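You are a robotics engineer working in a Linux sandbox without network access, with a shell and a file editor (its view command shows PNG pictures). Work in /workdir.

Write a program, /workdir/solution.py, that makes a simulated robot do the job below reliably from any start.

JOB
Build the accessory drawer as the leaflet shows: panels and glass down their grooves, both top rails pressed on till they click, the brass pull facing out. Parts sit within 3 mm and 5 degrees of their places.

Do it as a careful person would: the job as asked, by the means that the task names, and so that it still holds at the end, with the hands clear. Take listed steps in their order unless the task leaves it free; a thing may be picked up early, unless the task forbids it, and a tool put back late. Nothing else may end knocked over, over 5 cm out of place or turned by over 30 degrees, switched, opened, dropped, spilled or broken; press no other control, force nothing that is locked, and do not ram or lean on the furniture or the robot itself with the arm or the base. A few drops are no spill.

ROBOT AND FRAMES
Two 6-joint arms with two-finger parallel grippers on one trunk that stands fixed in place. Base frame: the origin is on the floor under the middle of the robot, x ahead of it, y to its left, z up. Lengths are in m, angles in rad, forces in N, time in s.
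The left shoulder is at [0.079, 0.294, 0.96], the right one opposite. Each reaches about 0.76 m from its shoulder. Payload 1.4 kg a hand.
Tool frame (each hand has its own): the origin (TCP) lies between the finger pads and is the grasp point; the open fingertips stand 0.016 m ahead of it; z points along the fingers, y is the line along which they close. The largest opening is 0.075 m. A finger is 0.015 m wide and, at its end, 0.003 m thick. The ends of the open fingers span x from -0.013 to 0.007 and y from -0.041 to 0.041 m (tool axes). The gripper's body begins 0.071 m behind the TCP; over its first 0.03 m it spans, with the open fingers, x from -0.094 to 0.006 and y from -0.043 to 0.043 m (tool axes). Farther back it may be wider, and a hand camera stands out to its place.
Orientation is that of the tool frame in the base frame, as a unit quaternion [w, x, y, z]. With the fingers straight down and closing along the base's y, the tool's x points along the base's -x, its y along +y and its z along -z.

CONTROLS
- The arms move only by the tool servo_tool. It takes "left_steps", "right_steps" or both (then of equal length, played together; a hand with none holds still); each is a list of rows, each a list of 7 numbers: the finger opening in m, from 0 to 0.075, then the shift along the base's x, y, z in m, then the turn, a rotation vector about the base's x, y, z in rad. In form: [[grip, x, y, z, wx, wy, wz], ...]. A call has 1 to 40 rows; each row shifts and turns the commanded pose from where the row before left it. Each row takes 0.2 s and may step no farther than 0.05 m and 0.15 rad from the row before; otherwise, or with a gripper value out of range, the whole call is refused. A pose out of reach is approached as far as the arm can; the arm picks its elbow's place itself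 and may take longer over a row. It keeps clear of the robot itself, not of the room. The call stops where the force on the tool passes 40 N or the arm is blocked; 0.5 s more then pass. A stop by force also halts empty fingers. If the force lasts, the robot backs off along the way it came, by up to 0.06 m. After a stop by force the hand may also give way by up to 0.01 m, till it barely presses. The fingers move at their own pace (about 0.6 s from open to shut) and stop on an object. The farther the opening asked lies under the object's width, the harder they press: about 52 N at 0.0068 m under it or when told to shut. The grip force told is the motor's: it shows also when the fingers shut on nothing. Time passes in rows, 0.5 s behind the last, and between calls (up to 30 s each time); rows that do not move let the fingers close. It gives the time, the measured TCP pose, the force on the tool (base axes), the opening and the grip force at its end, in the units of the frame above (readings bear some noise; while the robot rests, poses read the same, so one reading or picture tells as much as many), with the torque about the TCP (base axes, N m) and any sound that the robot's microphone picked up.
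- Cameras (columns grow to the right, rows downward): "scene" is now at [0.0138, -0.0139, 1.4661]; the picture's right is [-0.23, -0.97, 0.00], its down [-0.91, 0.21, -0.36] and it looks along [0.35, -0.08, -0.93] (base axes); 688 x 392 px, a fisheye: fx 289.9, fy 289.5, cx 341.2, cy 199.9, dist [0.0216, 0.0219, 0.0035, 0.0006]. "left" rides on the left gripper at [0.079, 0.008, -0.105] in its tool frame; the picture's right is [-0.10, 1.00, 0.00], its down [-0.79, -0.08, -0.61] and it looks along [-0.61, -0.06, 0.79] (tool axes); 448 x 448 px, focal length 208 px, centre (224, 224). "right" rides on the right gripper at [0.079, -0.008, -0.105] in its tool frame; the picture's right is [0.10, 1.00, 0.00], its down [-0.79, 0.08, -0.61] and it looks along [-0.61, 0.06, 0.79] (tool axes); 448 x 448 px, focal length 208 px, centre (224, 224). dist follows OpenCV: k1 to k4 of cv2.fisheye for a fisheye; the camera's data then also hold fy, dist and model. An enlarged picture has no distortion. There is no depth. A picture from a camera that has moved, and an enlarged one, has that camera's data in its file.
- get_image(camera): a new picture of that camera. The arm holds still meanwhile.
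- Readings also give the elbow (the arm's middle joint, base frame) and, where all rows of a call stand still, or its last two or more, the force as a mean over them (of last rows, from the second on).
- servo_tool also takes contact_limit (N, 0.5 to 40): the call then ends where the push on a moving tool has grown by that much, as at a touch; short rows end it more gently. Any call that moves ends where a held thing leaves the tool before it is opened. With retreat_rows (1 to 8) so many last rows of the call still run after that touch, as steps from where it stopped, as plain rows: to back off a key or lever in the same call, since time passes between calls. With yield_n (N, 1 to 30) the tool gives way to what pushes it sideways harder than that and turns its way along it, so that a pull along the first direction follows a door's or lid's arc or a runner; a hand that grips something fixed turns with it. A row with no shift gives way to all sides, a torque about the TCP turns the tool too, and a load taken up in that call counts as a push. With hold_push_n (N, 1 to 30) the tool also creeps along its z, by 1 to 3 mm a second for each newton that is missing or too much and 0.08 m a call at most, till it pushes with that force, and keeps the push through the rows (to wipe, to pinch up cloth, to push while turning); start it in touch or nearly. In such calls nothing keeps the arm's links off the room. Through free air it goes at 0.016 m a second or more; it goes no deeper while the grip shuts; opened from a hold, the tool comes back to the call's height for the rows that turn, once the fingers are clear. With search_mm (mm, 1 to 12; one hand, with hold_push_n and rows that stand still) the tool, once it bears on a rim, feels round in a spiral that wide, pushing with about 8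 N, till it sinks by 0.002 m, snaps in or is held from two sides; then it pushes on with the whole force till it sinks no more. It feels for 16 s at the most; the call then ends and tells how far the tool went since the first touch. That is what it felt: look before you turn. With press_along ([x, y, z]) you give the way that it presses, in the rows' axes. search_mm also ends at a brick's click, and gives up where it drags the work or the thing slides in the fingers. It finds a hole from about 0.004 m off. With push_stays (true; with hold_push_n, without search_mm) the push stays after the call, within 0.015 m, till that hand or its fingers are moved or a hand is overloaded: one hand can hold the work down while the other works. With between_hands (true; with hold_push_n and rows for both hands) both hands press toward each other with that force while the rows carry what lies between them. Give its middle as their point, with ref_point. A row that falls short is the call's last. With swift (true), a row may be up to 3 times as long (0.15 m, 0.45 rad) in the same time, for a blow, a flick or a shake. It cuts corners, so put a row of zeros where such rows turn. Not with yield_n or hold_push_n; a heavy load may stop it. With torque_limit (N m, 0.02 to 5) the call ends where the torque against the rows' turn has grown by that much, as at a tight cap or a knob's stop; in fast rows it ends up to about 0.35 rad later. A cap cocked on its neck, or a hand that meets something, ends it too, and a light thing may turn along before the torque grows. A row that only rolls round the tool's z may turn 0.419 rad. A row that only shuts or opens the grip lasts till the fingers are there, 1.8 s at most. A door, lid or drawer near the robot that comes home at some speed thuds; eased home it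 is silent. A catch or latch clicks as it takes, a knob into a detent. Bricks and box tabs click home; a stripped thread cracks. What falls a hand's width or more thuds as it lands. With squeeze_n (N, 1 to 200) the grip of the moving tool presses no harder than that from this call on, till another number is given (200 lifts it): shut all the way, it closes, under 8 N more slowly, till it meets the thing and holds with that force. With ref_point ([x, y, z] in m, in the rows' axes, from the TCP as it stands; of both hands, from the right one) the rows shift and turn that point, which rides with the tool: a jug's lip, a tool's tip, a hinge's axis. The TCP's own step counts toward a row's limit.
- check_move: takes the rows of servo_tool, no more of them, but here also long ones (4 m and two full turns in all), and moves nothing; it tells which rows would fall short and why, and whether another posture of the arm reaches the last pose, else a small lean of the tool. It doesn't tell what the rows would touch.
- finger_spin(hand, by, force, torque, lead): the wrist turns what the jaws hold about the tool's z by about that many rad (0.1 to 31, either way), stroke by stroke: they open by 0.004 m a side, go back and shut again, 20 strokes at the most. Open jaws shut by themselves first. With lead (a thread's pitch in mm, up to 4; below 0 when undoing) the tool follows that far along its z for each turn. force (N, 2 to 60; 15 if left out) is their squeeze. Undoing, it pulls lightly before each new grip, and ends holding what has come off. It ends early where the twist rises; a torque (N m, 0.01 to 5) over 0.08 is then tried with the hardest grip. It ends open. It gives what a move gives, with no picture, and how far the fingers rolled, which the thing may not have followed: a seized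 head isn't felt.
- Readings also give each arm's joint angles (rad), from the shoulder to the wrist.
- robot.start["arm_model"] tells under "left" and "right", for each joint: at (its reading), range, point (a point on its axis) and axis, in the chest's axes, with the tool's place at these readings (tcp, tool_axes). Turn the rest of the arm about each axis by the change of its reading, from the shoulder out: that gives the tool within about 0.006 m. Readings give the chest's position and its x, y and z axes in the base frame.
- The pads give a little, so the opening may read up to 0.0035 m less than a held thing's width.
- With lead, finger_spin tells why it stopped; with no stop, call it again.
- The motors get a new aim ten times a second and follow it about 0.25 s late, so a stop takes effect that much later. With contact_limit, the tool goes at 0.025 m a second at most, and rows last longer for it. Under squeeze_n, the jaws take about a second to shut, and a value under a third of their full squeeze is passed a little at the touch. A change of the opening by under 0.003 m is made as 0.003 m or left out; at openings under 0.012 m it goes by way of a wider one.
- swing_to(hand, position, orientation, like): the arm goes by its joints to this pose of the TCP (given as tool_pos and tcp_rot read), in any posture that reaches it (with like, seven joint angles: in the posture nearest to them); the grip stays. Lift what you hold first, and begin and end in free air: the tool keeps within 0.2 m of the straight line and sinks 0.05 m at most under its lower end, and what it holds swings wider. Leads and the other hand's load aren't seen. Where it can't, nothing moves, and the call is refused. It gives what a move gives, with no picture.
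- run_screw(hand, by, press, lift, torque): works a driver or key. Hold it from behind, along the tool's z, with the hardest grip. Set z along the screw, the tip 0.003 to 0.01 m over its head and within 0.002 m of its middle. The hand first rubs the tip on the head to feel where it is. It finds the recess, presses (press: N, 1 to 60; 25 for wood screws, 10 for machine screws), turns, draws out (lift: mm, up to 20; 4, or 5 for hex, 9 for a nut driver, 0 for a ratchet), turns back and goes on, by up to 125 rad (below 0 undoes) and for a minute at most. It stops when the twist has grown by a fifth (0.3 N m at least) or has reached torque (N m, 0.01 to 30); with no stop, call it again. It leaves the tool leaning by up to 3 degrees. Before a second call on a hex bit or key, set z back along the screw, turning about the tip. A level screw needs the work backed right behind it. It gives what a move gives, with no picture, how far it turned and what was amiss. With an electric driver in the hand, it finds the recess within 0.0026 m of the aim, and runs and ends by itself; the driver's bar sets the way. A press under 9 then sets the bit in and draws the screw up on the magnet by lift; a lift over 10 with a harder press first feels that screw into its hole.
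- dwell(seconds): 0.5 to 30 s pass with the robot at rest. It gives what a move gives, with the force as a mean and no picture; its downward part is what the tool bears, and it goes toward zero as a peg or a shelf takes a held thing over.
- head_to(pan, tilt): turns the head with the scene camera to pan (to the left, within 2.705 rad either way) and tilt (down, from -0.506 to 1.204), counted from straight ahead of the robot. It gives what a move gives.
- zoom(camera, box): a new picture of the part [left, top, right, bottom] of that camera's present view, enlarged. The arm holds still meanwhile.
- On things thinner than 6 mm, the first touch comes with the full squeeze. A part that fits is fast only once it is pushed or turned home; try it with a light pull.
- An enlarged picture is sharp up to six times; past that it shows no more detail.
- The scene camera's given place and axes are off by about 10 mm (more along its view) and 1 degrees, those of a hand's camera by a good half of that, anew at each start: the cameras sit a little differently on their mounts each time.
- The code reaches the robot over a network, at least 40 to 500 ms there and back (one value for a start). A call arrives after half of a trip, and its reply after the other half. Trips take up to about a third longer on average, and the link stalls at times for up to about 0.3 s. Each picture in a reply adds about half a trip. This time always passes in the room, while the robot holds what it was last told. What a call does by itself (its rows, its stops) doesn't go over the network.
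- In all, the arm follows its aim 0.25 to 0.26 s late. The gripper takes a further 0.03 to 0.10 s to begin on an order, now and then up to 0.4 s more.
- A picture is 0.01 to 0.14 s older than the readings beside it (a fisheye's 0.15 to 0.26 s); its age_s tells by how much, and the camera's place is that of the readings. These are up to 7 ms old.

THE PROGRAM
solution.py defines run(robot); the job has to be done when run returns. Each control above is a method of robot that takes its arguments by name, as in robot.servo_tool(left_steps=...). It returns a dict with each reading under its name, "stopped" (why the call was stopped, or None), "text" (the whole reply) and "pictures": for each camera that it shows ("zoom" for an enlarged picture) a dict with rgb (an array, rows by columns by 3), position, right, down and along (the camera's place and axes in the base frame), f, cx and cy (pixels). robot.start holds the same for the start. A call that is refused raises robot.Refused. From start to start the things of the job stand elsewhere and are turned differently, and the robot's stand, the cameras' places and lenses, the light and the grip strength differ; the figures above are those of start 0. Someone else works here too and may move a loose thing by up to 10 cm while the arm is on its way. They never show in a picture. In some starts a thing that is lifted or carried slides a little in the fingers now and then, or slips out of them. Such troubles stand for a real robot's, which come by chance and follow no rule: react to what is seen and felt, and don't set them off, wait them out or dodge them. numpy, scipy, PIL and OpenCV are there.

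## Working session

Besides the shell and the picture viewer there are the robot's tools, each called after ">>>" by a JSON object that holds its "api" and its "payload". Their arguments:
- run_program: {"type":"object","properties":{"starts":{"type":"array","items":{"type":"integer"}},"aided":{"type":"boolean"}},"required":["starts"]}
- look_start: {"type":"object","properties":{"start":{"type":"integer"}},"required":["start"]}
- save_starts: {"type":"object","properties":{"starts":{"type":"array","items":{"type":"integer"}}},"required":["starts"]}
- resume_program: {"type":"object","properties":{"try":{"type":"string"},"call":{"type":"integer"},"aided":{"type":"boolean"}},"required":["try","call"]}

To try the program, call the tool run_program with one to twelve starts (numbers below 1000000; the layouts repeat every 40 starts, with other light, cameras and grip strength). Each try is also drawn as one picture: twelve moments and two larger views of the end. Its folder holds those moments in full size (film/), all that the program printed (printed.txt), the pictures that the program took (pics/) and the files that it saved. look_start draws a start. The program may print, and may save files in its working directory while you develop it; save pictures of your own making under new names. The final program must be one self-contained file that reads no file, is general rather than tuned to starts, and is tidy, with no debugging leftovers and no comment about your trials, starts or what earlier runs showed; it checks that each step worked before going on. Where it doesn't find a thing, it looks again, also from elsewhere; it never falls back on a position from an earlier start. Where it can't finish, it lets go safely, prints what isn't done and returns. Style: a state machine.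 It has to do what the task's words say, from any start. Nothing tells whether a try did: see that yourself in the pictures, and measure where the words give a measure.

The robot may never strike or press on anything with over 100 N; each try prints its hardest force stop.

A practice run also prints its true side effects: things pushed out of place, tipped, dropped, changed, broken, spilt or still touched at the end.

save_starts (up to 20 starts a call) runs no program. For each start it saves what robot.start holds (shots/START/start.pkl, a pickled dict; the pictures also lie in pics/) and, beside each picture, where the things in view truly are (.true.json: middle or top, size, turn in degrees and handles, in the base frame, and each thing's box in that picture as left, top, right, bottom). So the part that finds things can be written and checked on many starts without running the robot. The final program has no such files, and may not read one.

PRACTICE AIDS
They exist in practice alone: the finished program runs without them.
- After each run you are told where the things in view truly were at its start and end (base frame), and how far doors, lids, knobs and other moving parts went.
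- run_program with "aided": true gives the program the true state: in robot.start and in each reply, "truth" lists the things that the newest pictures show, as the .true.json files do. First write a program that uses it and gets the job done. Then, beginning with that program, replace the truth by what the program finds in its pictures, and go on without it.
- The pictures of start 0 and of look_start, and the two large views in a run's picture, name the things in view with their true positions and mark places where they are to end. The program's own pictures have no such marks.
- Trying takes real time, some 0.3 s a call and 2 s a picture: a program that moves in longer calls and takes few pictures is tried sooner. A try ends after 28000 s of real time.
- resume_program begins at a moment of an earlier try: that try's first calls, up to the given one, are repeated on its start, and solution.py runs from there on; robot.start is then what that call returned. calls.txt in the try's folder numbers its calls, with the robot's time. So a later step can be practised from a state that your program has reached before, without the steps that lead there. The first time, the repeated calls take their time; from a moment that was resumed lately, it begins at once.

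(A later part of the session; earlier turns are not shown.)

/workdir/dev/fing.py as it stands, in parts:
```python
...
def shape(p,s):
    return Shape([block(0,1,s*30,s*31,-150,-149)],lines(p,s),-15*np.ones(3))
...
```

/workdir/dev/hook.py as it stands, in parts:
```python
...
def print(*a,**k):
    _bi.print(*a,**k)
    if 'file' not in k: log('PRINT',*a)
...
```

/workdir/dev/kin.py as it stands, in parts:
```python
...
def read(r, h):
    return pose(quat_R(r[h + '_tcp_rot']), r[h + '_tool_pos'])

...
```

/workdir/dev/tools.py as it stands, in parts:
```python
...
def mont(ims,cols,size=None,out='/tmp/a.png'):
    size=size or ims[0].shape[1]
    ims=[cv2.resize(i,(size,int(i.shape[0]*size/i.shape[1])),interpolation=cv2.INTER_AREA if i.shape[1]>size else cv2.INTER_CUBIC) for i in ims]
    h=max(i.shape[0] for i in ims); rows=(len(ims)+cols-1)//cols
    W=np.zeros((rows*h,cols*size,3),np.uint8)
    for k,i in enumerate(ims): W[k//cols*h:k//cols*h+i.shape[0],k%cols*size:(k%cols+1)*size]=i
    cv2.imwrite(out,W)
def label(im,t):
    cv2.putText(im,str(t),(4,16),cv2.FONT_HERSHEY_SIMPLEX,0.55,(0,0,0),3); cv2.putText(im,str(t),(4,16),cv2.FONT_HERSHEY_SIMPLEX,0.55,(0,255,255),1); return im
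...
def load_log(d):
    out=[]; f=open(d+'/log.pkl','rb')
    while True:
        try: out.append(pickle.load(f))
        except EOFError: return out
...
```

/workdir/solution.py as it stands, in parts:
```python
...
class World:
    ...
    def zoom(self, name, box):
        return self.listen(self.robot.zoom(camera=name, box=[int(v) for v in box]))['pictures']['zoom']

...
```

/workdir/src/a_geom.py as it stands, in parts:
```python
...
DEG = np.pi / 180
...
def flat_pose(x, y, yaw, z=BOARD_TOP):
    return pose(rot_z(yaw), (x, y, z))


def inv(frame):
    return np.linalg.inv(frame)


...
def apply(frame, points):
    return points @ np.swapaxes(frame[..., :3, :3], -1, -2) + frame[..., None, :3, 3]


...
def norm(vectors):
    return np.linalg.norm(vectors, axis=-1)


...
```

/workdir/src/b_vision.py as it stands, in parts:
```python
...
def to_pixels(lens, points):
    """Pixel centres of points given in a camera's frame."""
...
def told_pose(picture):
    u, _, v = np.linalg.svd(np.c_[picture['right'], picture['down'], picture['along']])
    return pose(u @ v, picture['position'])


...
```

```bash
cd /workdir && cat src/f_plan.py
```

```text
# ---------------------------------------------------------------- planning

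def pinches():
    """Tool poses with the fingertips at the origin, and a cost for how they lean."""
    return [(spot(0, 0, 6 * abs(np.sin(lean * DEG)), flip) @ pose(tool_turn(0, lean * DEG)) @ spot(0, 0, -16),
             (lean / 25) ** 2) for lean, flip in product(range(-28, 50, 7), (0, 180))]


class Grasps:
    """Tool poses in a thing's frame: as the fingers come to it, and once they have shut on it."""
    SPAN = {Panel: 60, Rail: 90, Pull: 15}
    STYLES = {  # height of the fingertips in mm, roll and skew against the part in degrees, cost
        Panel: [(6, 0, 0, 0)],
        Rail: [(-4.2, 0, 0, 0), (-1, 0, 0, 3), (2.3, 0, 0, 10), (-4.2, 0, 25, 6), (-4.2, 0, -25, 6)],
        Pull: [(-2.5, 0, 0, 0), (-1, 0, 0, 0.5), (-1, -5, 0, 2), (1, -5, 0, 5)]}

    def __init__(self, *rows):
        self.take, self.hold, self.width, gape, self.cost = map(np.array, zip(*rows))
        self.opening = self.width + gape

    def like(self, frame, task):
        """Which grasps, on a thing in this pose, turn the hand much as in that transfer."""
        return ((frame @ self.take) * (task.origin @ task.take))[:, :3, :3].sum((1, 2)) > 1 + 2 * np.cos(18 * DEG)

    @classmethod
    def from_above(cls, part):
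        span, (length, width, height) = cls.SPAN[type(part)], 2 * part.shape.half
        gape = 0.024 if isinstance(part, Panel) else 0.015
        for tool, cost in pinches():
            for along, (tips, roll, skew, extra) in product(range(-span, span + 1, 15), cls.STYLES[type(part)]):
                yield (spot(along, 0, tips, skew) @ pose(rot_x(roll * DEG)) @ tool, spot(along, 0, tips) @ tool,
                       width, gape, cost + extra + (along / min(35, 0.7 * span)) ** 2)
            for along in (0, 30, -30) * isinstance(part, Rail):
                on_its_side = pose(rot_x(-90 * DEG)) @ spot(along, 0, 0) @ tool
                yield on_its_side, on_its_side, height, gape, cost + 8 + abs(along) / 30
        for roll, heading in product(range(0, 360, 6), (90, -90) * isinstance(part, Pull)):
            endwise = pose(rot_x(roll * DEG) @ tool_turn(heading * DEG, 0)) @ spot(0, 0, -12)
            yield endwise, endwise, length, gape, 8

    @staticmethod
    def across(panel):
        """From a face, with the fingers on the two long edges, or one of them in the glass's notch."""
        length, thickness, height = panel.shape.half / MM
        alongs = [0] + [way * along for along in np.arange(35, length - 9, 12) for way in (1, -1)]
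        depths = [(6, 0), (2.5, 1), (-0.3, 3), (-1.6, 5)]
        for (tool, cost), face, along, (under, extra) in product(pinches(), (90, -90), alongs, depths):
            cut = NOTCH * (panel.shape.clear and not along)
            hold = spot(0, 0, -cut / 2) @ pose(rot_x(face * DEG)) @ spot(along, 0, -thickness - under) @ tool
            yield hold @ spot(0, 0, -1.5), hold, (2 * height - cut) * MM, 0.012, cost + extra + (along / 60) ** 2

    @staticmethod
    def behind(panel, way):
        """With the fingers at one end, to push the panel along its length."""
        length, thickness, _ = panel.shape.half / MM
        for (tool, cost), face, tips in product(pinches(), (90, -90), (-4, 0.5)):
            take, hold = (pose(rot_x(face * DEG)) @ spot(-way * (length + gap), 0, tips - thickness) @ tool for gap in (24, 8))
            yield take, hold, 0.03, 0, cost

    @staticmethod
    def at_rim(panel, sides, alongs=(0,)):
        """By the faces, from the edges that lie so many degrees round from the top one."""
        for (tool, cost), side, along in product(pinches(), sides, alongs):
            hold = pose(rot_y(side * DEG)) @ shift(along, 0, panel.shape.half[0 if side % 180 else 2] - panel.DEPTH) @ tool
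            yield hold, hold, 2 * panel.shape.half[1], 0.028, cost + (along / 0.06) ** 2

    @staticmethod
    def on_drawer(with_back):
        places = [(spot(x, y, 60, yaw), 0.022) for x in (-139, 139) for y in (-99, 99) for yaw in (0, 90)]
        places += [(spot(x, 99, 60), 0.008) for x in (-70, 0, 70)] * with_back
        for (place, width), (tool, cost) in product(places, pinches()):
            yield place @ tool, place @ tool, width, 0.02, cost


class Transfer:
    """One hand takes a thing with one grasp to a goal on the drawer or on the board, or else to the other hand."""

    def __init__(self, thing, arm, grasps, index, base=None, goal=None, entry=0.0):
        self.thing, self.arm, self.index, self.base, self.goal, self.entry = thing, arm, index, base, goal, entry
        self.origin = thing.world
        self.along_fingers = thing.fallen or thing.parent is not None
        self.setbacks, self.lookouts, self.giver = 0, [], None
        self.take, self.hold = grasps.take[index], grasps.hold[index]
        self.width, self.opening = grasps.width[index], min(grasps.opening[index], WIDEST)

    def over_thing(self, height):
        return drawn_back(self.thing.world @ self.take, height, self.along_fingers)

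    def over_goal(self, height):
        return raised(self.base.world @ self.goal, height)

    def turn_back(self, board):
        """Make the part's rack, or the place that it came from, the goal."""
        self.base, self.goal, self.entry = board, self.thing.rack, RACK_TOP * MM
        if self.goal is None:
            self.goal, self.entry = inv(board.world) @ self.origin, 0.0

    @property
    def entered(self):
        return self.base is not None and self.thing.in_guides(self.over_goal(0), self.entry)

    @property
    def gripped(self):
        return max(self.width - 3.5 * MM, self.width / 4) < self.arm.opening < self.width + 1.5 * MM


class Push(Transfer):
    """The fingers shove the thing to its goal without shutting on it."""


class Planner:
    """Chooses hands, grasps and places from what the arms can reach."""
    EXTRA_MOVE, HOPELESS = 5.0, 60.0
    WALLS = Shape([block(-150, 150, -110, 110, 0, POST_TOP + 12)])

    def __init__(self, world):
        self.world = world
        self.grasps = {part: Grasps(*Grasps.from_above(part)) for part in world.parts}
        self.picks = {}
        self.drags = 0

    def crowding(self, arm, tools, openings, obstacles):
        """A cost that grows as the gripper nears the obstacles."""
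        cost = np.zeros(len(tools))
        for opening in np.unique(openings):
            hull, same = arm.hull(opening), openings == opening
            free = clearance(apply(tools[same], hull), obstacles, 0.08 * np.maximum(-hull[:, 2] - 0.01, 0), 0.02)
            tips = np.vstack([hull[hull[:, 2] > 0] + np.array([x, y, 0]) * MM for x in (-5, 5) for y in (-3, 3)])
            tight = clearance(apply(tools[same], tips), obstacles, 0, 0.01) < -2 * MM
            cramped = (0.03 - clearance(apply(tools[same], hull), [self.world.trunk], 0, 0.03)) / 0.005
            cost[same] = np.where(free > -0.5 * MM, 2.0 * tight + cramped ** 2 + np.maximum(1.5 - free / MM, 0), np.inf)
        return cost

    def access_costs(self, part, arm, frame, holds, *apart, grasps=None):
        """Cost of having the hand at each of these grasps while the part rests in this pose."""
        grasps, tools = grasps or self.grasps[part], frame @ holds
        cost = arm.strain(tools) + np.minimum(arm.strain(drawn_back(tools, 0.04, part.fallen)), 30) / 2
        usable = np.isfinite(cost)
        others = self.world.obstacles(part, *apart)
        cost[usable] += self.crowding(arm, tools[usable], grasps.opening[usable], others + [Body(part.shape, None, frame)])
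        cost[usable] += self.crowding(arm, tools[usable], grasps.width[usable], others)
        return cost

    @staticmethod
    def discouragement(part, arm, grasps):
        """What grasps cost more because such ones failed where the part now lies."""
        return 3 * sum(grasps.like(part.world, task) for task in part.failures_here() if task.arm is arm) ** 2

    def pick_costs(self, part, arm, *apart):
        """Cost of taking the part where it lies, with each grasp."""
        if (part, arm, apart) not in self.picks:
            grasps = self.grasps[part]
            access = self.access_costs(part, arm, part.world, grasps.take, *apart) if part.found else 0
            self.picks[part, arm, apart] = grasps.cost + access + self.discouragement(part, arm, grasps)
        return self.picks[part, arm, apart]

    def least_pick(self, part, *apart):
        return min(self.pick_costs(part, arm, *apart).min(initial=self.HOPELESS) for arm in self.world.arms)

    def hindered(self, part, drawers):
        """For each pose of the drawer, whether its walls would be in the way of all good grasps on the part."""
        grasps, drawer = self.grasps[part], self.world.drawer
        limit = self.least_pick(part, drawer) + self.EXTRA_MOVE
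        hands = np.array([apply(part.world @ grasps.take[k], arm.hull(grasps.opening[k])[::5]) for arm in self.world.arms
                          for k in np.flatnonzero(self.pick_costs(part, arm, drawer) < limit)] or [part.hull])
        walls = [[Body(self.WALLS, None, frame)] for frame in drawers]
        return np.array([clearance(part.hull, wall, 0, 0.1) < 0.09 and clearance(hands, wall).max() < 0.008 for wall in walls])

    def teeters(self, part):
        """Whether the part hangs over the board's edge, from where it may topple."""
        board = self.world.board
        return isinstance(part, Pull) and (abs(inv(board.world) @ part.world)[:2, 3] > board.shape.half[:2]).any()

    def seat_costs(self, part, arm, seat, drawers):
        """Cost of each grasp for setting the part into this seat, for each pose of the drawer."""
        world, grasps = self.world, self.grasps[part]
        around = [Body(world.drawer.shape), Body(part.shape, None, seat)]
        around += [Body(other.shape, None, place) for other in world.parts[:world.parts.index(part)] for place in other.seats]
        usable = np.isfinite(self.crowding(arm, seat @ grasps.hold, grasps.opening, around))
        tools = drawers[:, None] @ (seat @ grasps.hold[usable])
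        cost = np.full((len(drawers), len(usable)), np.inf)
        cost[:, usable] = arm.strain(tools) + arm.strain(raised(tools, part.ENTRY + 0.016))
        return cost + 2 * np.maximum(grasps.cost - 3, 0)

    def effort(self, part, seat, drawers):
        """Least cost of seating the part, at once or after a change of grasp, for each pose of the drawer."""
        best = np.full(len(drawers), self.HOPELESS)
        for arm, turn in product(self.world.arms, part.TURNS):
            picks = self.grasps[part].cost if part.fallen else self.pick_costs(part, arm, self.world.drawer)
            if np.isfinite(picks).any():
                seats = self.seat_costs(part, arm, seat @ turn, drawers)
                best = np.minimum(best, (picks + seats).min(1))
                if not isinstance(part, Panel):
                    best = np.minimum(best, picks.min() + self.EXTRA_MOVE + (self.grasps[part].cost + seats).min(1))
        return best

    def shared_efforts(self, part, drawers):
        """For each free seat that the part may take, the effort for it and for its twin."""
        seats = self.world.free_seats(part)
        twins = [other for other in self.world.to_do if other.seats is part.seats and other is not part]
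        return np.array([self.effort(part, seat, drawers) + sum(self.effort(twin, rest, drawers) for twin in twins)
                         for seat, rest in zip(seats, seats[::-1])])

    def to_seat(self, part, seats):
        """The cheapest transfer of the part to one of these seats, after its cost."""
        drawer, best = self.world.drawer, (np.inf, None)
        for arm, seat in product(self.world.arms, seats):
            cost = self.pick_costs(part, arm) + self.seat_costs(part, arm, seat, drawer.world[None])[0]
            if cost.min() < best[0]:
                best = cost.min(), Transfer(part, arm, self.grasps[part], cost.argmin(), drawer, seat, part.ENTRY)
        return best

    def free_places(self, part):
        """Level poses on the board at which the part would lie clear of everything."""
        world, half = self.world, part.shape.half
        places = np.array([spot(side * x, y, 0, yaw) for side in (-1, 1) for x in range(230, 420, 30)
                           for y in range(-135, 136, 30) for yaw in range(0, 360, 30)])
        length, width = half[:2] / MM + [12, 22]
        outline = points_along([((-length, y, 4), (length, y, 4)) for y in np.linspace(-width, width, 13)], 5)[0]
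        spots = abs(apply(places, outline))
        places = places[(spots[..., 0].min(1) > 0.195) & (spots.max(1) < [0.45, 0.18, 1]).all(1)]
        return places[clearance(apply(world.board.world @ places, outline), world.obstacles(part)) > 0]

    def to_board(self, part, seats, drawer):
        """The best transfer to a free place from which the part is easy to seat, after its cost."""
        world, grasps, best = self.world, self.grasps[part], (np.inf, None)
        places = self.free_places(part)
        uprights = world.board.world @ places @ part.resting(part.RESTS[0][0])
        for arm in world.arms:
            later = grasps.cost + np.min([self.seat_costs(part, arm, seat @ turn, drawer[None])[0]
                                          for seat, turn in product(seats, part.TURNS)], 0).clip(0, 20)
            onward = (later + arm.strain(uprights[:, None] @ grasps.hold)).min(1) + norm((uprights - part.world)[:, :3, 3])
            for roll, extra in part.RESTS[:3] if part.world[2, 2] > -0.5 else part.RESTS:
                picks, goals = self.pick_costs(part, arm) + extra + self.EXTRA_MOVE, places @ part.resting(roll)
                rough = onward + (picks + arm.strain((world.board.world @ goals)[:, None] @ grasps.hold)).min(1)
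                for k in np.argsort(rough)[:min(8, np.isfinite(rough).sum())]:
                    now = picks + self.access_costs(part, arm, world.board.world @ goals[k], grasps.hold)
                    cost = now.min() + (later + self.access_costs(part, arm, uprights[k], grasps.hold)).min()
                    if cost < best[0]:
                        best = cost, Transfer(part, arm, grasps, now.argmin(), world.board, goals[k])
        return best

    def cheapest(self, kind, panel, grasps, costs_for, *goal):
        """The cheapest transfer of this kind for either hand, after its cost; grasps that failed here cost more."""
        options = []
        for arm in self.world.arms:
            cost = grasps.cost + costs_for(arm) + self.discouragement(panel, arm, grasps)
            options.append((cost.min(), kind(panel, arm, grasps, cost.argmin(), *goal)))
        return min(options, key=lambda option: option[0])

    def pick_up(self, panel):
        """Ways to take up a lying panel, or to push it out to where the fingers have room, each after its cost."""
        world, alongs = self.world, np.linspace(-1, 1, 7) * (panel.shape.half[0] - 0.015)
        anyhow = Grasps(*Grasps.across(panel), *Grasps.at_rim(panel, (90, -90)), *Grasps.at_rim(panel, (0, 180), alongs))

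        def access(grasps, frame):
            return lambda arm: self.access_costs(panel, arm, frame, grasps.take, grasps=grasps)

        yield self.cheapest(Transfer, panel, anyhow, access(anyhow, panel.world))
        for way in (1, -1):
            behind = Grasps(*Grasps.behind(panel, way))
            for distance in np.arange(0.02, 0.11, 0.015):
                frame = panel.world @ shift(way * distance)
                goal = inv(world.board.world) @ frame
                gaps = clearance(apply(np.array([frame, panel.world]), panel.shape.hull), world.obstacles(panel))
                if gaps[0] < min(gaps[1], 0) - 3 * MM or not -0.08 < goal[1, 3] < 0.11:
                    break
                later = min((anyhow.cost + access(anyhow, frame)(arm)).min() for arm in world.arms)
                cost, push = self.cheapest(Push, panel, behind, lambda arm: sum(access(behind, at)(arm) for at in (panel.world, frame)) / 2,
                                           world.board, goal)
                yield cost + later + self.EXTRA_MOVE + 20 * distance, push

    def next_holds(self, held):
        """Transfers with which the free hand could go on with a held panel, each after its cost."""
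        world, panel, arm = self.world, held.thing, self.world.other(held.arm)
        grasps, options = self.grasps[panel], []
        for seat, turn in product(world.free_seats(panel), panel.TURNS):
            cost = grasps.cost + self.seat_costs(panel, arm, seat @ turn, world.drawer.world[None])[0]
            options += [(cost[k], Transfer(panel, arm, grasps, k, world.drawer, seat @ turn, panel.ENTRY)) for k in np.argsort(cost)[:25]]
        if not held.giver:
            ends = Grasps(*Grasps.at_rim(panel, (90, -90)))
            options += [(cost + 2 * self.EXTRA_MOVE, Transfer(panel, arm, ends, k)) for k, cost in enumerate(ends.cost)]
        return [(cost, task) for cost, task in options if cost < self.HOPELESS
                and clearance(apply(task.over_thing(0), arm.hull(task.opening)), held.arm.bodies[:4]) > 0.015]

    def handovers(self, held):
        """Poses in which to hold the panel out, each with the other hand's transfer, the best first."""
        world, panel, giver, taker = self.world, held.thing, held.arm, self.world.other(held.arm)
        angles = list(product(range(0, 360, 20), range(-60, 61, 20), range(0, 360, 20)))
        turns = np.array([pose(turn) for turn in Rotation.from_euler('ZYX', angles, degrees=True).as_matrix()])
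        frames = np.concatenate([shift(*place) @ turns for place in product((0.36, 0.44, 0.52), (-0.08, 0, 0.08), (0.94, 1.01))])
        frames = frames[giver.strain(frames @ inv(panel.local)) < 4]
        gives, options = frames @ inv(panel.local), self.next_holds(held)
        effort = giver.strain(gives) + 10 * norm((frames - world.board.world)[:, :3, 3])
        costs = np.array([cost + effort + taker.strain(frames @ task.take) + taker.strain(frames @ task.take @ shift(z=-0.07))
                          for cost, task in options]).ravel()
        for index in np.argsort(costs)[:min(400, np.isfinite(costs).sum())]:
            task, k = options[index // len(frames)][1], index % len(frames)
            tools = {giver: gives[k], taker: frames[k] @ task.take @ shift(z=-0.035)}
            giving, taking = (arm.posed(arm.solve(tool)) for arm, tool in tools.items())
            points = np.vstack([body.hull for body in giving[:4] + giving[5:] + taking[:4] + taking[5:]] + [apply(frames[k], panel.shape.hull)])
            if (all(arm.elbow_is_out(tool) for arm, tool in tools.items()) and clearance(points, world.obstacles(panel)) > 0.04
                    and clearance(np.vstack([body.hull for body in taking]), giving) > 0.025):
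                task.giver = held
                yield gives[k], task

    def drawer_paths(self):
        """Ways to slide the drawer between the racks and to turn it there, in the board's frame."""
        start = inv(self.world.board.world) @ self.world.drawer.world
        for y, way in product((25, 0, -25, -50), (1, -1)):
            middle = spot(0, y, 0, yaw_of(start) / DEG)
            shares = np.linspace(0, 1, int(norm((middle - start)[:3, 3]) / 0.015) + 2)
            yield np.array([between(start, middle, share) for share in shares]
                           + [middle @ spot(0, 0, 0, way * turn) for turn in range(6, 181, 6)])

    def best_drawer_path(self, hemmed_in):
        """The path after which the rest of the job is easiest, and the loose parts in its way."""
        world, best = self.world, (np.inf, None, [])
        paths = list(self.drawer_paths())
        firsts = {id(part.seats): part for part in world.to_do[::-1]}.values()
        efforts = sum(self.shared_efforts(part, world.board.world @ np.concatenate(paths)).min(0) for part in firsts)
        outline = Shape([block(-158, 158, -118, 118, 4, 5)]).hull
        loose = [part for part in world.to_do if part.found and not isinstance(part, Panel) and len(part.failures) < 3]
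        for path, effort in zip(paths, np.split(efforts, np.cumsum([len(path) for path in paths]))):
            spots, steps = apply(world.board.world @ path, outline), np.arange(len(path))
            free = clearance(spots, world.obstacles(world.drawer, *loose))
            blocked = np.cumsum(free < min(free[0], 0)) > 0
            met = [(np.cumsum(clearance(spots, [part]) < 0.005) * steps > 0)
                   | self.hindered(part, world.board.world @ path) | self.teeters(part) for part in loose]
            clearing = sum(hit * (self.EXTRA_MOVE + self.least_pick(part) - self.least_pick(part, world.drawer))
                           for part, hit in zip(loose, met))
            clearing += 600 * (0.1 - clearance(spots, hemmed_in, 0, 0.1)) + 100 * (0.04 - clearance(spots, [world.trunk], 0, 0.04))
            slight = np.array([near(path[0], frame, 5, 10) for frame in path])
            moving = (steps > 0) * (self.EXTRA_MOVE * 2 ** max(self.drags - 3, 0) + self.HOPELESS * slight) + 0.15 * steps
            cost = np.where(blocked, np.inf, effort + clearing + moving)
            end = cost.argmin()
            if cost[end] < best[0]:
                best = cost[end], path[:end + 1], [part for part, hit in zip(loose, met) if hit[end]]
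        return best[1:]

    def drag_along(self, path):
        """The transfer that takes the drawer farthest along the path."""
        world, options = self.world, []
        grasps = Grasps(*Grasps.on_drawer(world.parts[0].done))
        for arm in world.arms:
            tools = (world.board.world @ path)[:, None] @ grasps.hold
            strain = np.maximum.accumulate(arm.strain(tools) + arm.strain(raised(tools, 0.05)) / 2)
            usable = np.flatnonzero(strain[1] < 6)
            usable = usable[np.isfinite(self.crowding(arm, tools[0, usable], grasps.opening[usable], world.obstacles()))]
            failed = sum((grasps.like(world.drawer.world, task) for task in world.drawer.failures), 0 * grasps.cost)
            for k in usable:
                free = clearance(apply(tools[:, k], arm.hull(grasps.opening[k])), world.obstacles(world.drawer))
                count = np.cumprod((strain[:, k] < 6) & (free > min(0.012, free[0] - MM))).sum()
                if count > 1:
                    cost = grasps.cost[k] + 3 * failed[k] ** 2 + strain[count - 1, k] - count + self.EXTRA_MOVE * (count < len(path))
                    options.append((cost, Transfer(world.drawer, arm, grasps, k, world.board, path[:count])))
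        return min(options, key=lambda option: option[0])[1] if options else None

    def make_room(self, *hemmed_in):
        """A transfer after which the drawer stands better or can be moved, or None."""
        path, in_the_way = self.best_drawer_path(hemmed_in)
        for part in in_the_way:
            transfer = self.to_board(part, part.seats, self.world.board.world @ path[-1])[1]
            if transfer:
                return transfer
        self.drags += len(path) > 1
        return self.drag_along(path) if len(path) > 1 else None

    def next_transfer(self):
        """What to move next, or None if there is no way."""
        world, self.picks = self.world, {}
        part, drawer = world.to_do[0], world.drawer.world
        for seat, turn in product(world.free_seats(part), part.TURNS):
            if part.in_guides(drawer @ seat @ turn, part.ENTRY):
                return self.to_seat(part, [seat @ turn])[1]
        efforts = self.shared_efforts(part, drawer[None])[:, 0]
        if part is world.parts[0] or max(efforts.min(), self.least_pick(part) * (not part.fallen)) > 2 * self.EXTRA_MOVE:
            transfer = self.make_room()
            if transfer:
                return transfer
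        seat = world.free_seats(part)[efforts.argmin()]
        options = [self.to_seat(part, seat @ part.TURNS)]
        if options[0][0] > self.EXTRA_MOVE and not isinstance(part, Panel):
            options.append(self.to_board(part, [seat], drawer))
        if options[0][0] > (4 * self.EXTRA_MOVE if part.fallen else self.HOPELESS) and isinstance(part, Panel):
            options += self.pick_up(part)
        return min(options, key=lambda option: option[0])[1] or self.make_room(part)

    def lookouts(self, transfer):
        """Poses from which the free hand sees the part's ends meet their guides, the best first."""
        world, worker, part = self.world, transfer.arm, transfer.thing
        arm, head = world.other(worker), world.head.world[:3, 3]
        frames = [transfer.over_goal(height) for height in (transfer.entry, 0, transfer.entry + 0.05)]
        busy = [worker.posed(worker.within_reach(frame @ transfer.hold)) for frame in frames]
        ends = apply(frames[0], part.ends)
        around = np.vstack([block(-15, 15, -15, 15, -35, 25) * MM + end for end in ends])

        def sight(eye, bodies):
            rays = (ends - eye) / norm(ends - eye)[:, None]
            seen = ~ray_hits(eye, ends, np.concatenate([body.planes for body in bodies]), 1.0, -0.008)
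            return seen[:, None, None] * (np.eye(3) - rays[:, :, None] * rays[:, None])

        options = []
        for heading, dip, distance, aside, roll in product(range(0, 360, 15), (12, 22, 32, 42, 52),
                                                           (0.25, 0.3, 0.37, 0.45, 0.55), (0, 20, -20), (0, 60, -60)):
            way = tool_turn(heading * DEG, (90 - dip) * DEG)[:, 2]
            turn = rot(roll * DEG * way) @ tool_turn((heading + aside) * DEG, (75 - dip) * DEG)
            eye = ends.mean(0) - distance * way
            tool = pose(turn, eye - turn @ arm.camera.local[:3, 3])
            strain, seen = arm.strain(tool), apply(inv(tool @ arm.camera.local), ends)
            if strain < 3 and (abs(seen[:, :2]) < 0.9 * seen[:, 2:]).all() and arm.elbow_is_out(tool):
                bodies = arm.posed(arm.solve(tool))
                sights = sight(head, busy[0] + bodies) + sight(eye, busy[0] + bodies[2:4]) * 0.5 / distance + 0.05 * np.eye(3)
                broadside = abs(frames[0][:2, 1] @ rot_z(heading * DEG)[:2, 0])
                blur = np.sqrt(np.trace(inv(sights), axis1=1, axis2=2)).sum()
                awkward = 0.1 * strain + (distance < 0.3) + 0.5 * bool(aside) + bool(roll)
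                behind_arm = ray_hits(eye, around, np.concatenate([link.planes for link in bodies[4:6]])).mean()
                used = sum(near(tool, other, 30, 90) for other in transfer.lookouts)
                end_on = np.interp(broadside, (0, 0.4, 0.8, 1), (4, 0.6, 0, 0.3))
                options.append((blur + end_on + awkward + 15 * behind_arm + 3 * used, tool, bodies))
        others = sum(busy, worker.bodies) + [Body(part.shape, None, frame) for frame in frames] + world.obstacles()
        cramped = []
        for _, tool, bodies in sorted(options, key=lambda option: option[0]):
            free = clearance(np.vstack([body.hull for body in bodies[:4] + bodies[5:]]), others)
            if free > 0.045:
                yield tool
            elif free > 0.03:
                cramped.append(tool)
        yield from cramped
```

```bash
cd /workdir && sed -n '300,332p' runs/039_start163/calls.txt | tr '\n' ';'; python - <<'E'
import pickle
exec(open('dev/tools.py').read())
L=load_log('runs/039_start163')
for e in L[316:329]: print(e[0],e[1],str(e[2])[:100])
E
cat dev/drop.py
```

```text
300 369.1 s get_image;301 370.9 s servo_tool;302 371.0 s get_image;303 372.6 s servo_tool;304 374.4 s servo_tool;305 374.4 s get_image;306 374.6 s zoom;307 378.1 s servo_tool;308 379.1 s servo_tool;309 380.6 s servo_tool;310 382.8 s servo_tool;311 385.8 s servo_tool;312 385.9 s zoom;313 386.0 s zoom;314 386.1 s zoom;315 386.3 s zoom;316 387.8 s zoom;317 388.1 s zoom;318 388.7 s zoom;319 389.4 s zoom;320 390.1 s zoom;321 390.6 s zoom;322 400.2 s servo_tool;323 400.2 s get_image;324 402.4 s servo_tool;325 404.2 s servo_tool;326 404.2 s get_image;327 406.7 s servo_tool;328 406.7 s get_image;329 408.5 s servo_tool;330 410.3 s servo_tool;331 410.3 s get_image;332 410.4 s zoom;316 zoom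 {'camera': 'scene', 'box': [480, 169, 560, 249]}
317 zoom {'camera': 'scene', 'box': [479, 175, 559, 255]}
318 zoom {'camera': 'scene', 'box': [138, 167, 218, 247]}
319 zoom {'camera': 'scene', 'box': [491, 225, 571, 305]}
320 zoom {'camera': 'scene', 'box': [208, 161, 288, 241]}
321 zoom {'camera': 'scene', 'box': [383, 211, 463, 291]}
322 servo_tool {'right_steps': [[0.0368, 0.006776562581142204, -0.003716117925657292, -0.0007480794419129078, 0.017
323 get_image {'camera': 'right'}
324 servo_tool {'right_steps': [[0.0368, -6.308740293142767e-05, 0.00019400933261759512, -0.00018029369211292057, -
325 servo_tool {'right_steps': [[0.0368, -3.884492279021545e-05, -4.1286952027097534e-05, -0.002375380361444579, 0.
326 get_image {'camera': 'right'}
327 servo_tool {'right_steps': [[0.0368, -0.00015599709331498568, -8.683768858819274e-05, -0.001998408866462853, -0
328 get_image {'camera': 'right'}
# practice only: open the fingers on one panel over its rack; end when that panel is in its place
_carry=Job.carry; _plan=Job.plan; _st={}
def carry(j):
    t=j.task; a=t.arm; p=t.thing; w=j.world
    rng=_st.setdefault('rng',np.random.default_rng(int(j.robot.start['pictures']['scene']['rgb'].sum())))
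    k=_st.setdefault('k',rng.choice([1,1,1,1,3,3,3]))
    if p is w.parts[k] and t.base is w.drawer and 'did' not in _st:
        _st['did']=p
        j.mover.straight(a,shift(rng.uniform(-.015,.015),rng.choice([-1,1])*rng.uniform(.004,.012),rng.uniform(.03,.08))@a.hand.world)
        j.mover.set_grip(a,0.03); raise Trouble('TEST let go of '+p.name)
    return _carry(j)
def plan(j):
    for p in j.world.parts:
        if p.fallen: _st.setdefault('did',p)
    if 'did' in _st and _st['did'].done: return None
    return _plan(j)
Job.carry=carry; Job.plan=plan
```

```bash
cd /workdir && cat src/a_geom.py src/b_vision.py > solution.py && cat >> solution.py <<'E'

def run(robot):
    truth=robot.start['truth']
    for cam in ('right','left','scene'):
        r=robot.get_image(camera=cam); p=r['pictures'][cam]
        T=r['truth']; T=T['things'] if isinstance(T,dict) else T
        for t in T:
            if t['name']=='top rail':
                F=flat_pose(*t['centre'][:2],(t['yaw']+90)*DEG,t['centre'][2])
                for x in (-.1,.1):
                    q=to_pixels(p,apply(inv(told_pose(p))@F,np.array([[x,0,0.006]])))[0]
                    size=np.array(p['rgb'].shape[1::-1]); h=30 if cam=='scene' else 40
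                    if (q>0).all() and (q<size).all():
                        c=np.clip(q,h,size-h); robot.zoom(camera=cam,box=[int(v) for v in np.r_[c-h,c+h]]); print(cam,t['tilt'] if 'tilt' in t else 0,x)
E
```

```text
(no output)
```

>>> {"api": "resume_program", "payload": {"try": "039_start163", "call": 402, "aided": true}}

```text
start 163: the program ran to its end; ended at 468 s after 12 calls; force stops 0; side effects: none; picture: runs/040_start163/film.png
truly, at the start (base frame, m): drawer floor middle [0.425, -0.141, 0.796], turned -91.0 degrees; side panel middle [0.457, 0.074, 0.784], turned -91.0 degrees; side panel middle [0.458, 0.139, 0.784], turned -91.0 degrees; back panel middle [0.422, -0.421, 0.784], turned -1.0 degrees; glass pane middle [0.423, -0.356, 0.784], turned -1.0 degrees; brass pull middle [0.269, -0.2, 0.756], turned -47.0 degrees; top rail middle [0.426, 0.286, 0.756], turned 124.0 degrees; top rail middle [0.386, -0.567, 0.754], turned 62.0 degrees; grey work board middle [0.425, -0.141, 0.752], turned -91.0 degrees; white lounge t-shirt middle [0.738, -0.233, 0.784], its own corners (two of the hem, then the upper outer ends) [[0.832, -0.225, 0.743], [0.728, -0.251, 0.742], [0.819, -0.104, 0.752], [0.807, -0.292, 0.741]], the middle of its top edge [0.628, -0.201, 0.745], 12% lying open
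truly, at the end (base frame, m): drawer floor middle [0.423, -0.138, 0.796], turned -47.0 degrees; side panel middle [0.518, -0.24, 0.8], turned -47.0 degrees; side panel middle [0.33, -0.036, 0.8], turned -47.0 degrees; back panel middle [0.496, -0.071, 0.8], turned -47.0 degrees; glass pane middle [0.35, -0.205, 0.8], turned -47.0 degrees; brass pull middle [0.269, -0.2, 0.756], turned -47.0 degrees; top rail middle [0.426, 0.286, 0.756], turned 124.0 degrees; top rail middle [0.518, -0.24, 0.842], turned -47.0 degrees; grey work board middle [0.425, -0.141, 0.752], turned -91.0 degrees; white lounge t-shirt middle [0.738, -0.233, 0.784], its own corners (two of the hem, then the upper outer ends) [[0.832, -0.225, 0.743], [0.728, -0.251, 0.742], [0.819, -0.104, 0.752], [0.807, -0.292, 0.741]], the middle of its top edge [0.628, -0.201, 0.745], 12% lying open; olive lounge shorts middle [0.749, 0.084, 0.77], its own corners (two of the hem, then the upper outer ends) [[0.798, 0.076, 0.741], [0.794, 0.187, 0.741], [0.678, 0.209, 0.744], [0.652, 0.068, 0.743]], the middle of its top edge [0.726, 0.166, 0.741], 19% lying open; drawer leaflet middle [0.77, -0.559, 0.873], turned -92.0 degrees
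right 7 -0.1
right 180 -0.1
right 180 0.1
left 180 -0.1
left 180 0.1
scene 7 -0.1
scene 7 0.1
scene 180 -0.1
scene 180 0.1
```

```bash
cd /workdir && sh dev/mk; ls runs/040_start163/pics | grep png | tr '\n' ' '; python - <<'E'
exec(open('dev/tools.py').read())
fs=[f for f in sorted(glob.glob('runs/040_start163/pics/*zoom*.png'))]
N=['R up','R DOWN','R DOWN','L DOWN','L DOWN','S up','S up','S DOWN','S DOWN']
mont([label(cv2.imread(f),n) for f,n in zip(fs[-9:],N)],5,300)
E
```

```text
437_zoom.png 438_right.png 439_zoom.png 440_zoom.png 441_zoom.png 442_left.png 443_zoom.png 444_zoom.png 445_scene.png 446_zoom.png 447_zoom.png 448_zoom.png 449_zoom.png 
```

View /tmp/a.png

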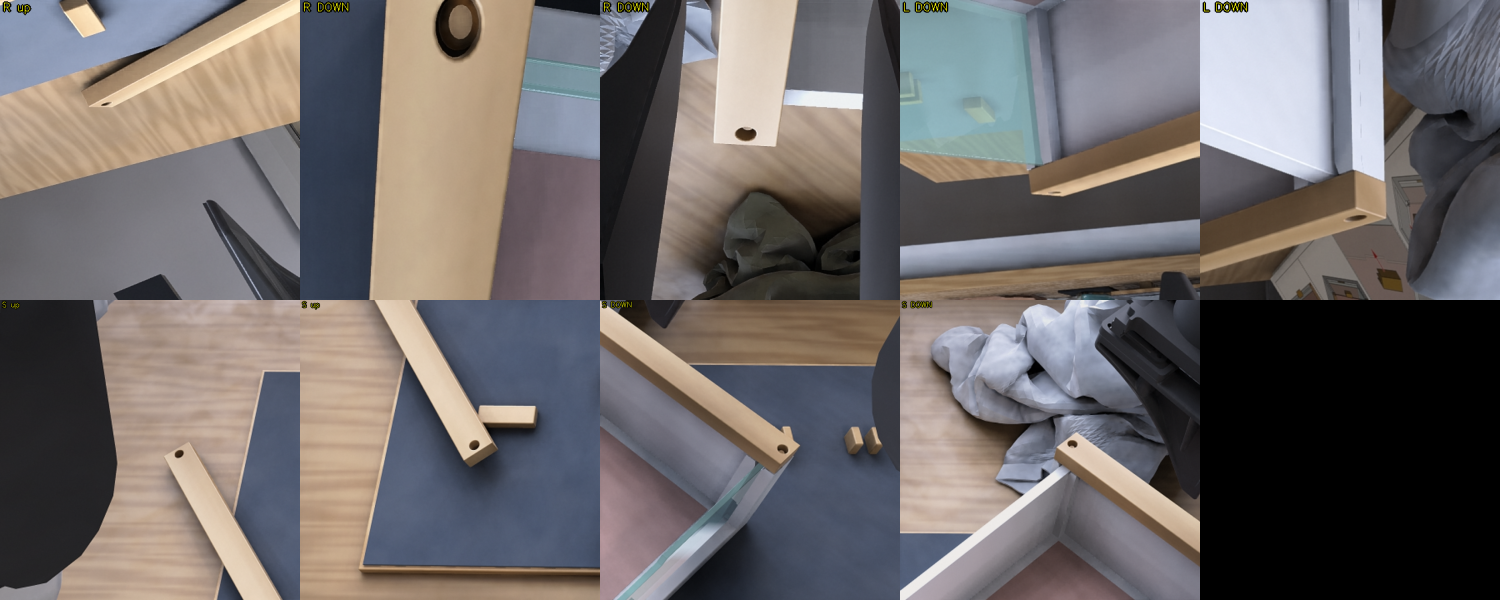

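```bash
cd /workdir && grep -n -E "CHECK|SQUEEZE|GRASP" runs/039_start163/dbg.txt | tail -6 | tr '\n' ';'; cat src/a_geom.py src/b_vision.py > solution.py && cat >> solution.py <<'E'

def run(robot):
    for cam in ('right','left'):
        r=robot.get_image(camera=cam); p=r['pictures'][cam]
        T=r['truth']; T=T['things'] if isinstance(T,dict) else T
        for t in T:
            if t['name']=='top rail':
                F=flat_pose(*t['centre'][:2],(t['yaw']+90)*DEG,t['centre'][2])
                for x in (-.104,.104):
                    loc=apply(inv(told_pose(p))@F,np.array([[x,0,0.006]]))
                    q=to_pixels(p,loc)[0]; h=45
                    if (q>0).all() and (q<448).all() and norm(loc)<0.2:
                        c=np.clip(q,h,448-h); robot.zoom(camera=cam,box=[int(v) for v in np.r_[c-h,c+h]]); print(cam,t['tilt'] if 'tilt' in t else 0,x,norm(loc))
E
```

```text
259:328 407s GRASP;306:399 466s CHECK;321:416 491s GRASP;367:487 544s CHECK;383:506 569s GRASP;415:553 609s CHECK;
```

>>> {"api": "resume_program", "payload": {"try": "039_start163", "call": 402, "aided": true}}

```text
start 163: the program ran to its end; ended at 467 s after 2 calls; force stops 0; side effects: none; picture: runs/041_start163/film.png
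truly, at the start (base frame, m): drawer floor middle [0.425, -0.141, 0.796], turned -91.0 degrees; side panel middle [0.457, 0.074, 0.784], turned -91.0 degrees; side panel middle [0.458, 0.139, 0.784], turned -91.0 degrees; back panel middle [0.422, -0.421, 0.784], turned -1.0 degrees; glass pane middle [0.423, -0.356, 0.784], turned -1.0 degrees; brass pull middle [0.269, -0.2, 0.756], turned -47.0 degrees; top rail middle [0.426, 0.286, 0.756], turned 124.0 degrees; top rail middle [0.386, -0.567, 0.754], turned 62.0 degrees; grey work board middle [0.425, -0.141, 0.752], turned -91.0 degrees; white lounge t-shirt middle [0.738, -0.233, 0.784], its own corners (two of the hem, then the upper outer ends) [[0.832, -0.225, 0.743], [0.728, -0.251, 0.742], [0.819, -0.104, 0.752], [0.807, -0.292, 0.741]], the middle of its top edge [0.628, -0.201, 0.745], 12% lying open
truly, at the end (base frame, m): drawer floor middle [0.423, -0.138, 0.796], turned -47.0 degrees; side panel middle [0.518, -0.24, 0.8], turned -47.0 degrees; side panel middle [0.33, -0.036, 0.8], turned -47.0 degrees; back panel middle [0.496, -0.071, 0.8], turned -47.0 degrees; glass pane middle [0.35, -0.205, 0.8], turned -47.0 degrees; brass pull middle [0.269, -0.2, 0.756], turned -47.0 degrees; top rail middle [0.426, 0.286, 0.756], turned 124.0 degrees; top rail middle [0.518, -0.24, 0.842], turned -47.0 degrees; grey work board middle [0.425, -0.141, 0.752], turned -91.0 degrees; white lounge t-shirt middle [0.738, -0.233, 0.784], its own corners (two of the hem, then the upper outer ends) [[0.832, -0.225, 0.743], [0.728, -0.251, 0.742], [0.819, -0.104, 0.752], [0.807, -0.292, 0.741]], the middle of its top edge [0.628, -0.201, 0.745], 12% lying open; olive lounge shorts middle [0.749, 0.084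, 0.77], its own corners (two of the hem, then the upper outer ends) [[0.798, 0.076, 0.741], [0.794, 0.187, 0.741], [0.678, 0.209, 0.744], [0.652, 0.068, 0.743]], the middle of its top edge [0.726, 0.166, 0.741], 19% lying open; drawer leaflet middle [0.77, -0.559, 0.873], turned -92.0 degrees
```

>>> {"api": "resume_program", "payload": {"try": "039_start163", "call": 490, "aided": true}}

```text
start 163: the program ran to its end; ended at 545 s after 3 calls; force stops 0; side effects: none; picture: runs/042_start163/film.png
truly, at the start (base frame, m): drawer floor middle [0.425, -0.141, 0.796], turned -91.0 degrees; side panel middle [0.457, 0.074, 0.784], turned -91.0 degrees; side panel middle [0.458, 0.139, 0.784], turned -91.0 degrees; back panel middle [0.422, -0.421, 0.784], turned -1.0 degrees; glass pane middle [0.423, -0.356, 0.784], turned -1.0 degrees; brass pull middle [0.269, -0.2, 0.756], turned -47.0 degrees; top rail middle [0.426, 0.286, 0.756], turned 124.0 degrees; top rail middle [0.386, -0.567, 0.754], turned 62.0 degrees; grey work board middle [0.425, -0.141, 0.752], turned -91.0 degrees; white lounge t-shirt middle [0.738, -0.233, 0.784], its own corners (two of the hem, then the upper outer ends) [[0.832, -0.225, 0.743], [0.728, -0.251, 0.742], [0.819, -0.104, 0.752], [0.807, -0.292, 0.741]], the middle of its top edge [0.628, -0.201, 0.745], 12% lying open
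truly, at the end (base frame, m): drawer floor middle [0.424, -0.138, 0.796], turned -47.0 degrees; side panel middle [0.518, -0.24, 0.8], turned -47.0 degrees; side panel middle [0.33, -0.036, 0.8], turned -47.0 degrees; back panel middle [0.497, -0.071, 0.8], turned -47.0 degrees; glass pane middle [0.35, -0.205, 0.8], turned -47.0 degrees; brass pull middle [0.269, -0.2, 0.756], turned -47.0 degrees; top rail middle [0.329, -0.036, 0.842], turned 133.0 degrees; top rail middle [0.518, -0.24, 0.842], turned -47.0 degrees; grey work board middle [0.425, -0.141, 0.752], turned -91.0 degrees; white lounge t-shirt middle [0.738, -0.233, 0.784], its own corners (two of the hem, then the upper outer ends) [[0.832, -0.225, 0.743], [0.728, -0.251, 0.742], [0.819, -0.104, 0.752], [0.807, -0.292, 0.741]], the middle of its top edge [0.628, -0.201, 0.745], 12% lying open
left 0 0.104 [0.17225427]
```

```bash
cd /workdir && python - <<'E'
s=open('solution.py').read()
s=s.replace("def run(robot):\n","def run(robot):\n    robot.servo_tool(left_steps=[[0.04,0,0,0.02,0,0,0]]*2,right_steps=[[0.04,0,0,0.02,0,0,0]]*2)\n").replace('norm(loc)<0.2','norm(loc)<0.25').replace('h=45','h=37')
open('solution.py','w').write(s)
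E
```

```text
(no output)
```

>>> {"api": "resume_program", "payload": {"try": "039_start163", "call": 402, "aided": true}}

```text
start 163: the program ran to its end; ended at 468 s after 3 calls; force stops 0; side effects: none; picture: runs/043_start163/film.png
truly, at the start (base frame, m): drawer floor middle [0.425, -0.141, 0.796], turned -91.0 degrees; side panel middle [0.457, 0.074, 0.784], turned -91.0 degrees; side panel middle [0.458, 0.139, 0.784], turned -91.0 degrees; back panel middle [0.422, -0.421, 0.784], turned -1.0 degrees; glass pane middle [0.423, -0.356, 0.784], turned -1.0 degrees; brass pull middle [0.269, -0.2, 0.756], turned -47.0 degrees; top rail middle [0.426, 0.286, 0.756], turned 124.0 degrees; top rail middle [0.386, -0.567, 0.754], turned 62.0 degrees; grey work board middle [0.425, -0.141, 0.752], turned -91.0 degrees; white lounge t-shirt middle [0.738, -0.233, 0.784], its own corners (two of the hem, then the upper outer ends) [[0.832, -0.225, 0.743], [0.728, -0.251, 0.742], [0.819, -0.104, 0.752], [0.807, -0.292, 0.741]], the middle of its top edge [0.628, -0.201, 0.745], 12% lying open
truly, at the end (base frame, m): drawer floor middle [0.423, -0.138, 0.796], turned -47.0 degrees; side panel middle [0.518, -0.24, 0.8], turned -47.0 degrees; side panel middle [0.33, -0.036, 0.8], turned -47.0 degrees; back panel middle [0.496, -0.071, 0.8], turned -47.0 degrees; glass pane middle [0.35, -0.205, 0.8], turned -47.0 degrees; brass pull middle [0.269, -0.2, 0.756], turned -47.0 degrees; top rail middle [0.426, 0.286, 0.756], turned 124.0 degrees; top rail middle [0.518, -0.24, 0.842], turned -47.0 degrees; grey work board middle [0.425, -0.141, 0.752], turned -91.0 degrees; white lounge t-shirt middle [0.738, -0.233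, 0.784], its own corners (two of the hem, then the upper outer ends) [[0.832, -0.225, 0.743], [0.728, -0.251, 0.742], [0.819, -0.104, 0.752], [0.807, -0.292, 0.741]], the middle of its top edge [0.628, -0.201, 0.745], 12% lying open; olive lounge shorts middle [0.749, 0.084, 0.77], its own corners (two of the hem, then the upper outer ends) [[0.798, 0.076, 0.741], [0.794, 0.187, 0.741], [0.678, 0.209, 0.744], [0.652, 0.068, 0.743]], the middle of its top edge [0.726, 0.166, 0.741], 19% lying open; drawer leaflet middle [0.77, -0.559, 0.873], turned -92.0 degrees
```

>>> {"api": "resume_program", "payload": {"try": "039_start163", "call": 490, "aided": true}}

```text
start 163: the program ran to its end; ended at 546 s after 5 calls; force stops 0; side effects: none; picture: runs/044_start163/film.png
truly, at the start (base frame, m): drawer floor middle [0.425, -0.141, 0.796], turned -91.0 degrees; side panel middle [0.457, 0.074, 0.784], turned -91.0 degrees; side panel middle [0.458, 0.139, 0.784], turned -91.0 degrees; back panel middle [0.422, -0.421, 0.784], turned -1.0 degrees; glass pane middle [0.423, -0.356, 0.784], turned -1.0 degrees; brass pull middle [0.269, -0.2, 0.756], turned -47.0 degrees; top rail middle [0.426, 0.286, 0.756], turned 124.0 degrees; top rail middle [0.386, -0.567, 0.754], turned 62.0 degrees; grey work board middle [0.425, -0.141, 0.752], turned -91.0 degrees; white lounge t-shirt middle [0.738, -0.233, 0.784], its own corners (two of the hem, then the upper outer ends) [[0.832, -0.225, 0.743], [0.728, -0.251, 0.742], [0.819, -0.104, 0.752], [0.807, -0.292, 0.741]], the middle of its top edge [0.628, -0.201, 0.745], 12% lying open
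truly, at the end (base frame, m): drawer floor middle [0.424, -0.138, 0.796], turned -47.0 degrees; side panel middle [0.518, -0.24, 0.8], turned -47.0 degrees; side panel middle [0.33, -0.036, 0.8], turned -47.0 degrees; back panel middle [0.497, -0.071, 0.8], turned -47.0 degrees; glass pane middle [0.35, -0.205, 0.8], turned -47.0 degrees; brass pull middle [0.269, -0.2, 0.756], turned -47.0 degrees; top rail middle [0.329, -0.036, 0.842], turned 133.0 degrees; top rail middle [0.518, -0.24, 0.842], turned -47.0 degrees; grey work board middle [0.425, -0.141, 0.752], turned -91.0 degrees
right 0 0.104 [0.24702344]
left 0 0.104 [0.21176414]
```

```bash
cd /workdir && sh dev/mk; python - <<'E'
exec(open('dev/tools.py').read())
ims=[]
for r in ('043','044'):
    N=[l for l in open(f'runs/{r}_start163/printed.txt').read().split('\n') if l.startswith(('left','right'))]
    fs=sorted(glob.glob(f'runs/{r}_start163/pics/*zoom*.png'))[-len(N):]
    ims+=[label(cv2.imread(f),n[:16]) for f,n in zip(fs,N)]
mont(ims,4,400)
E
```

```text
(no output)
```

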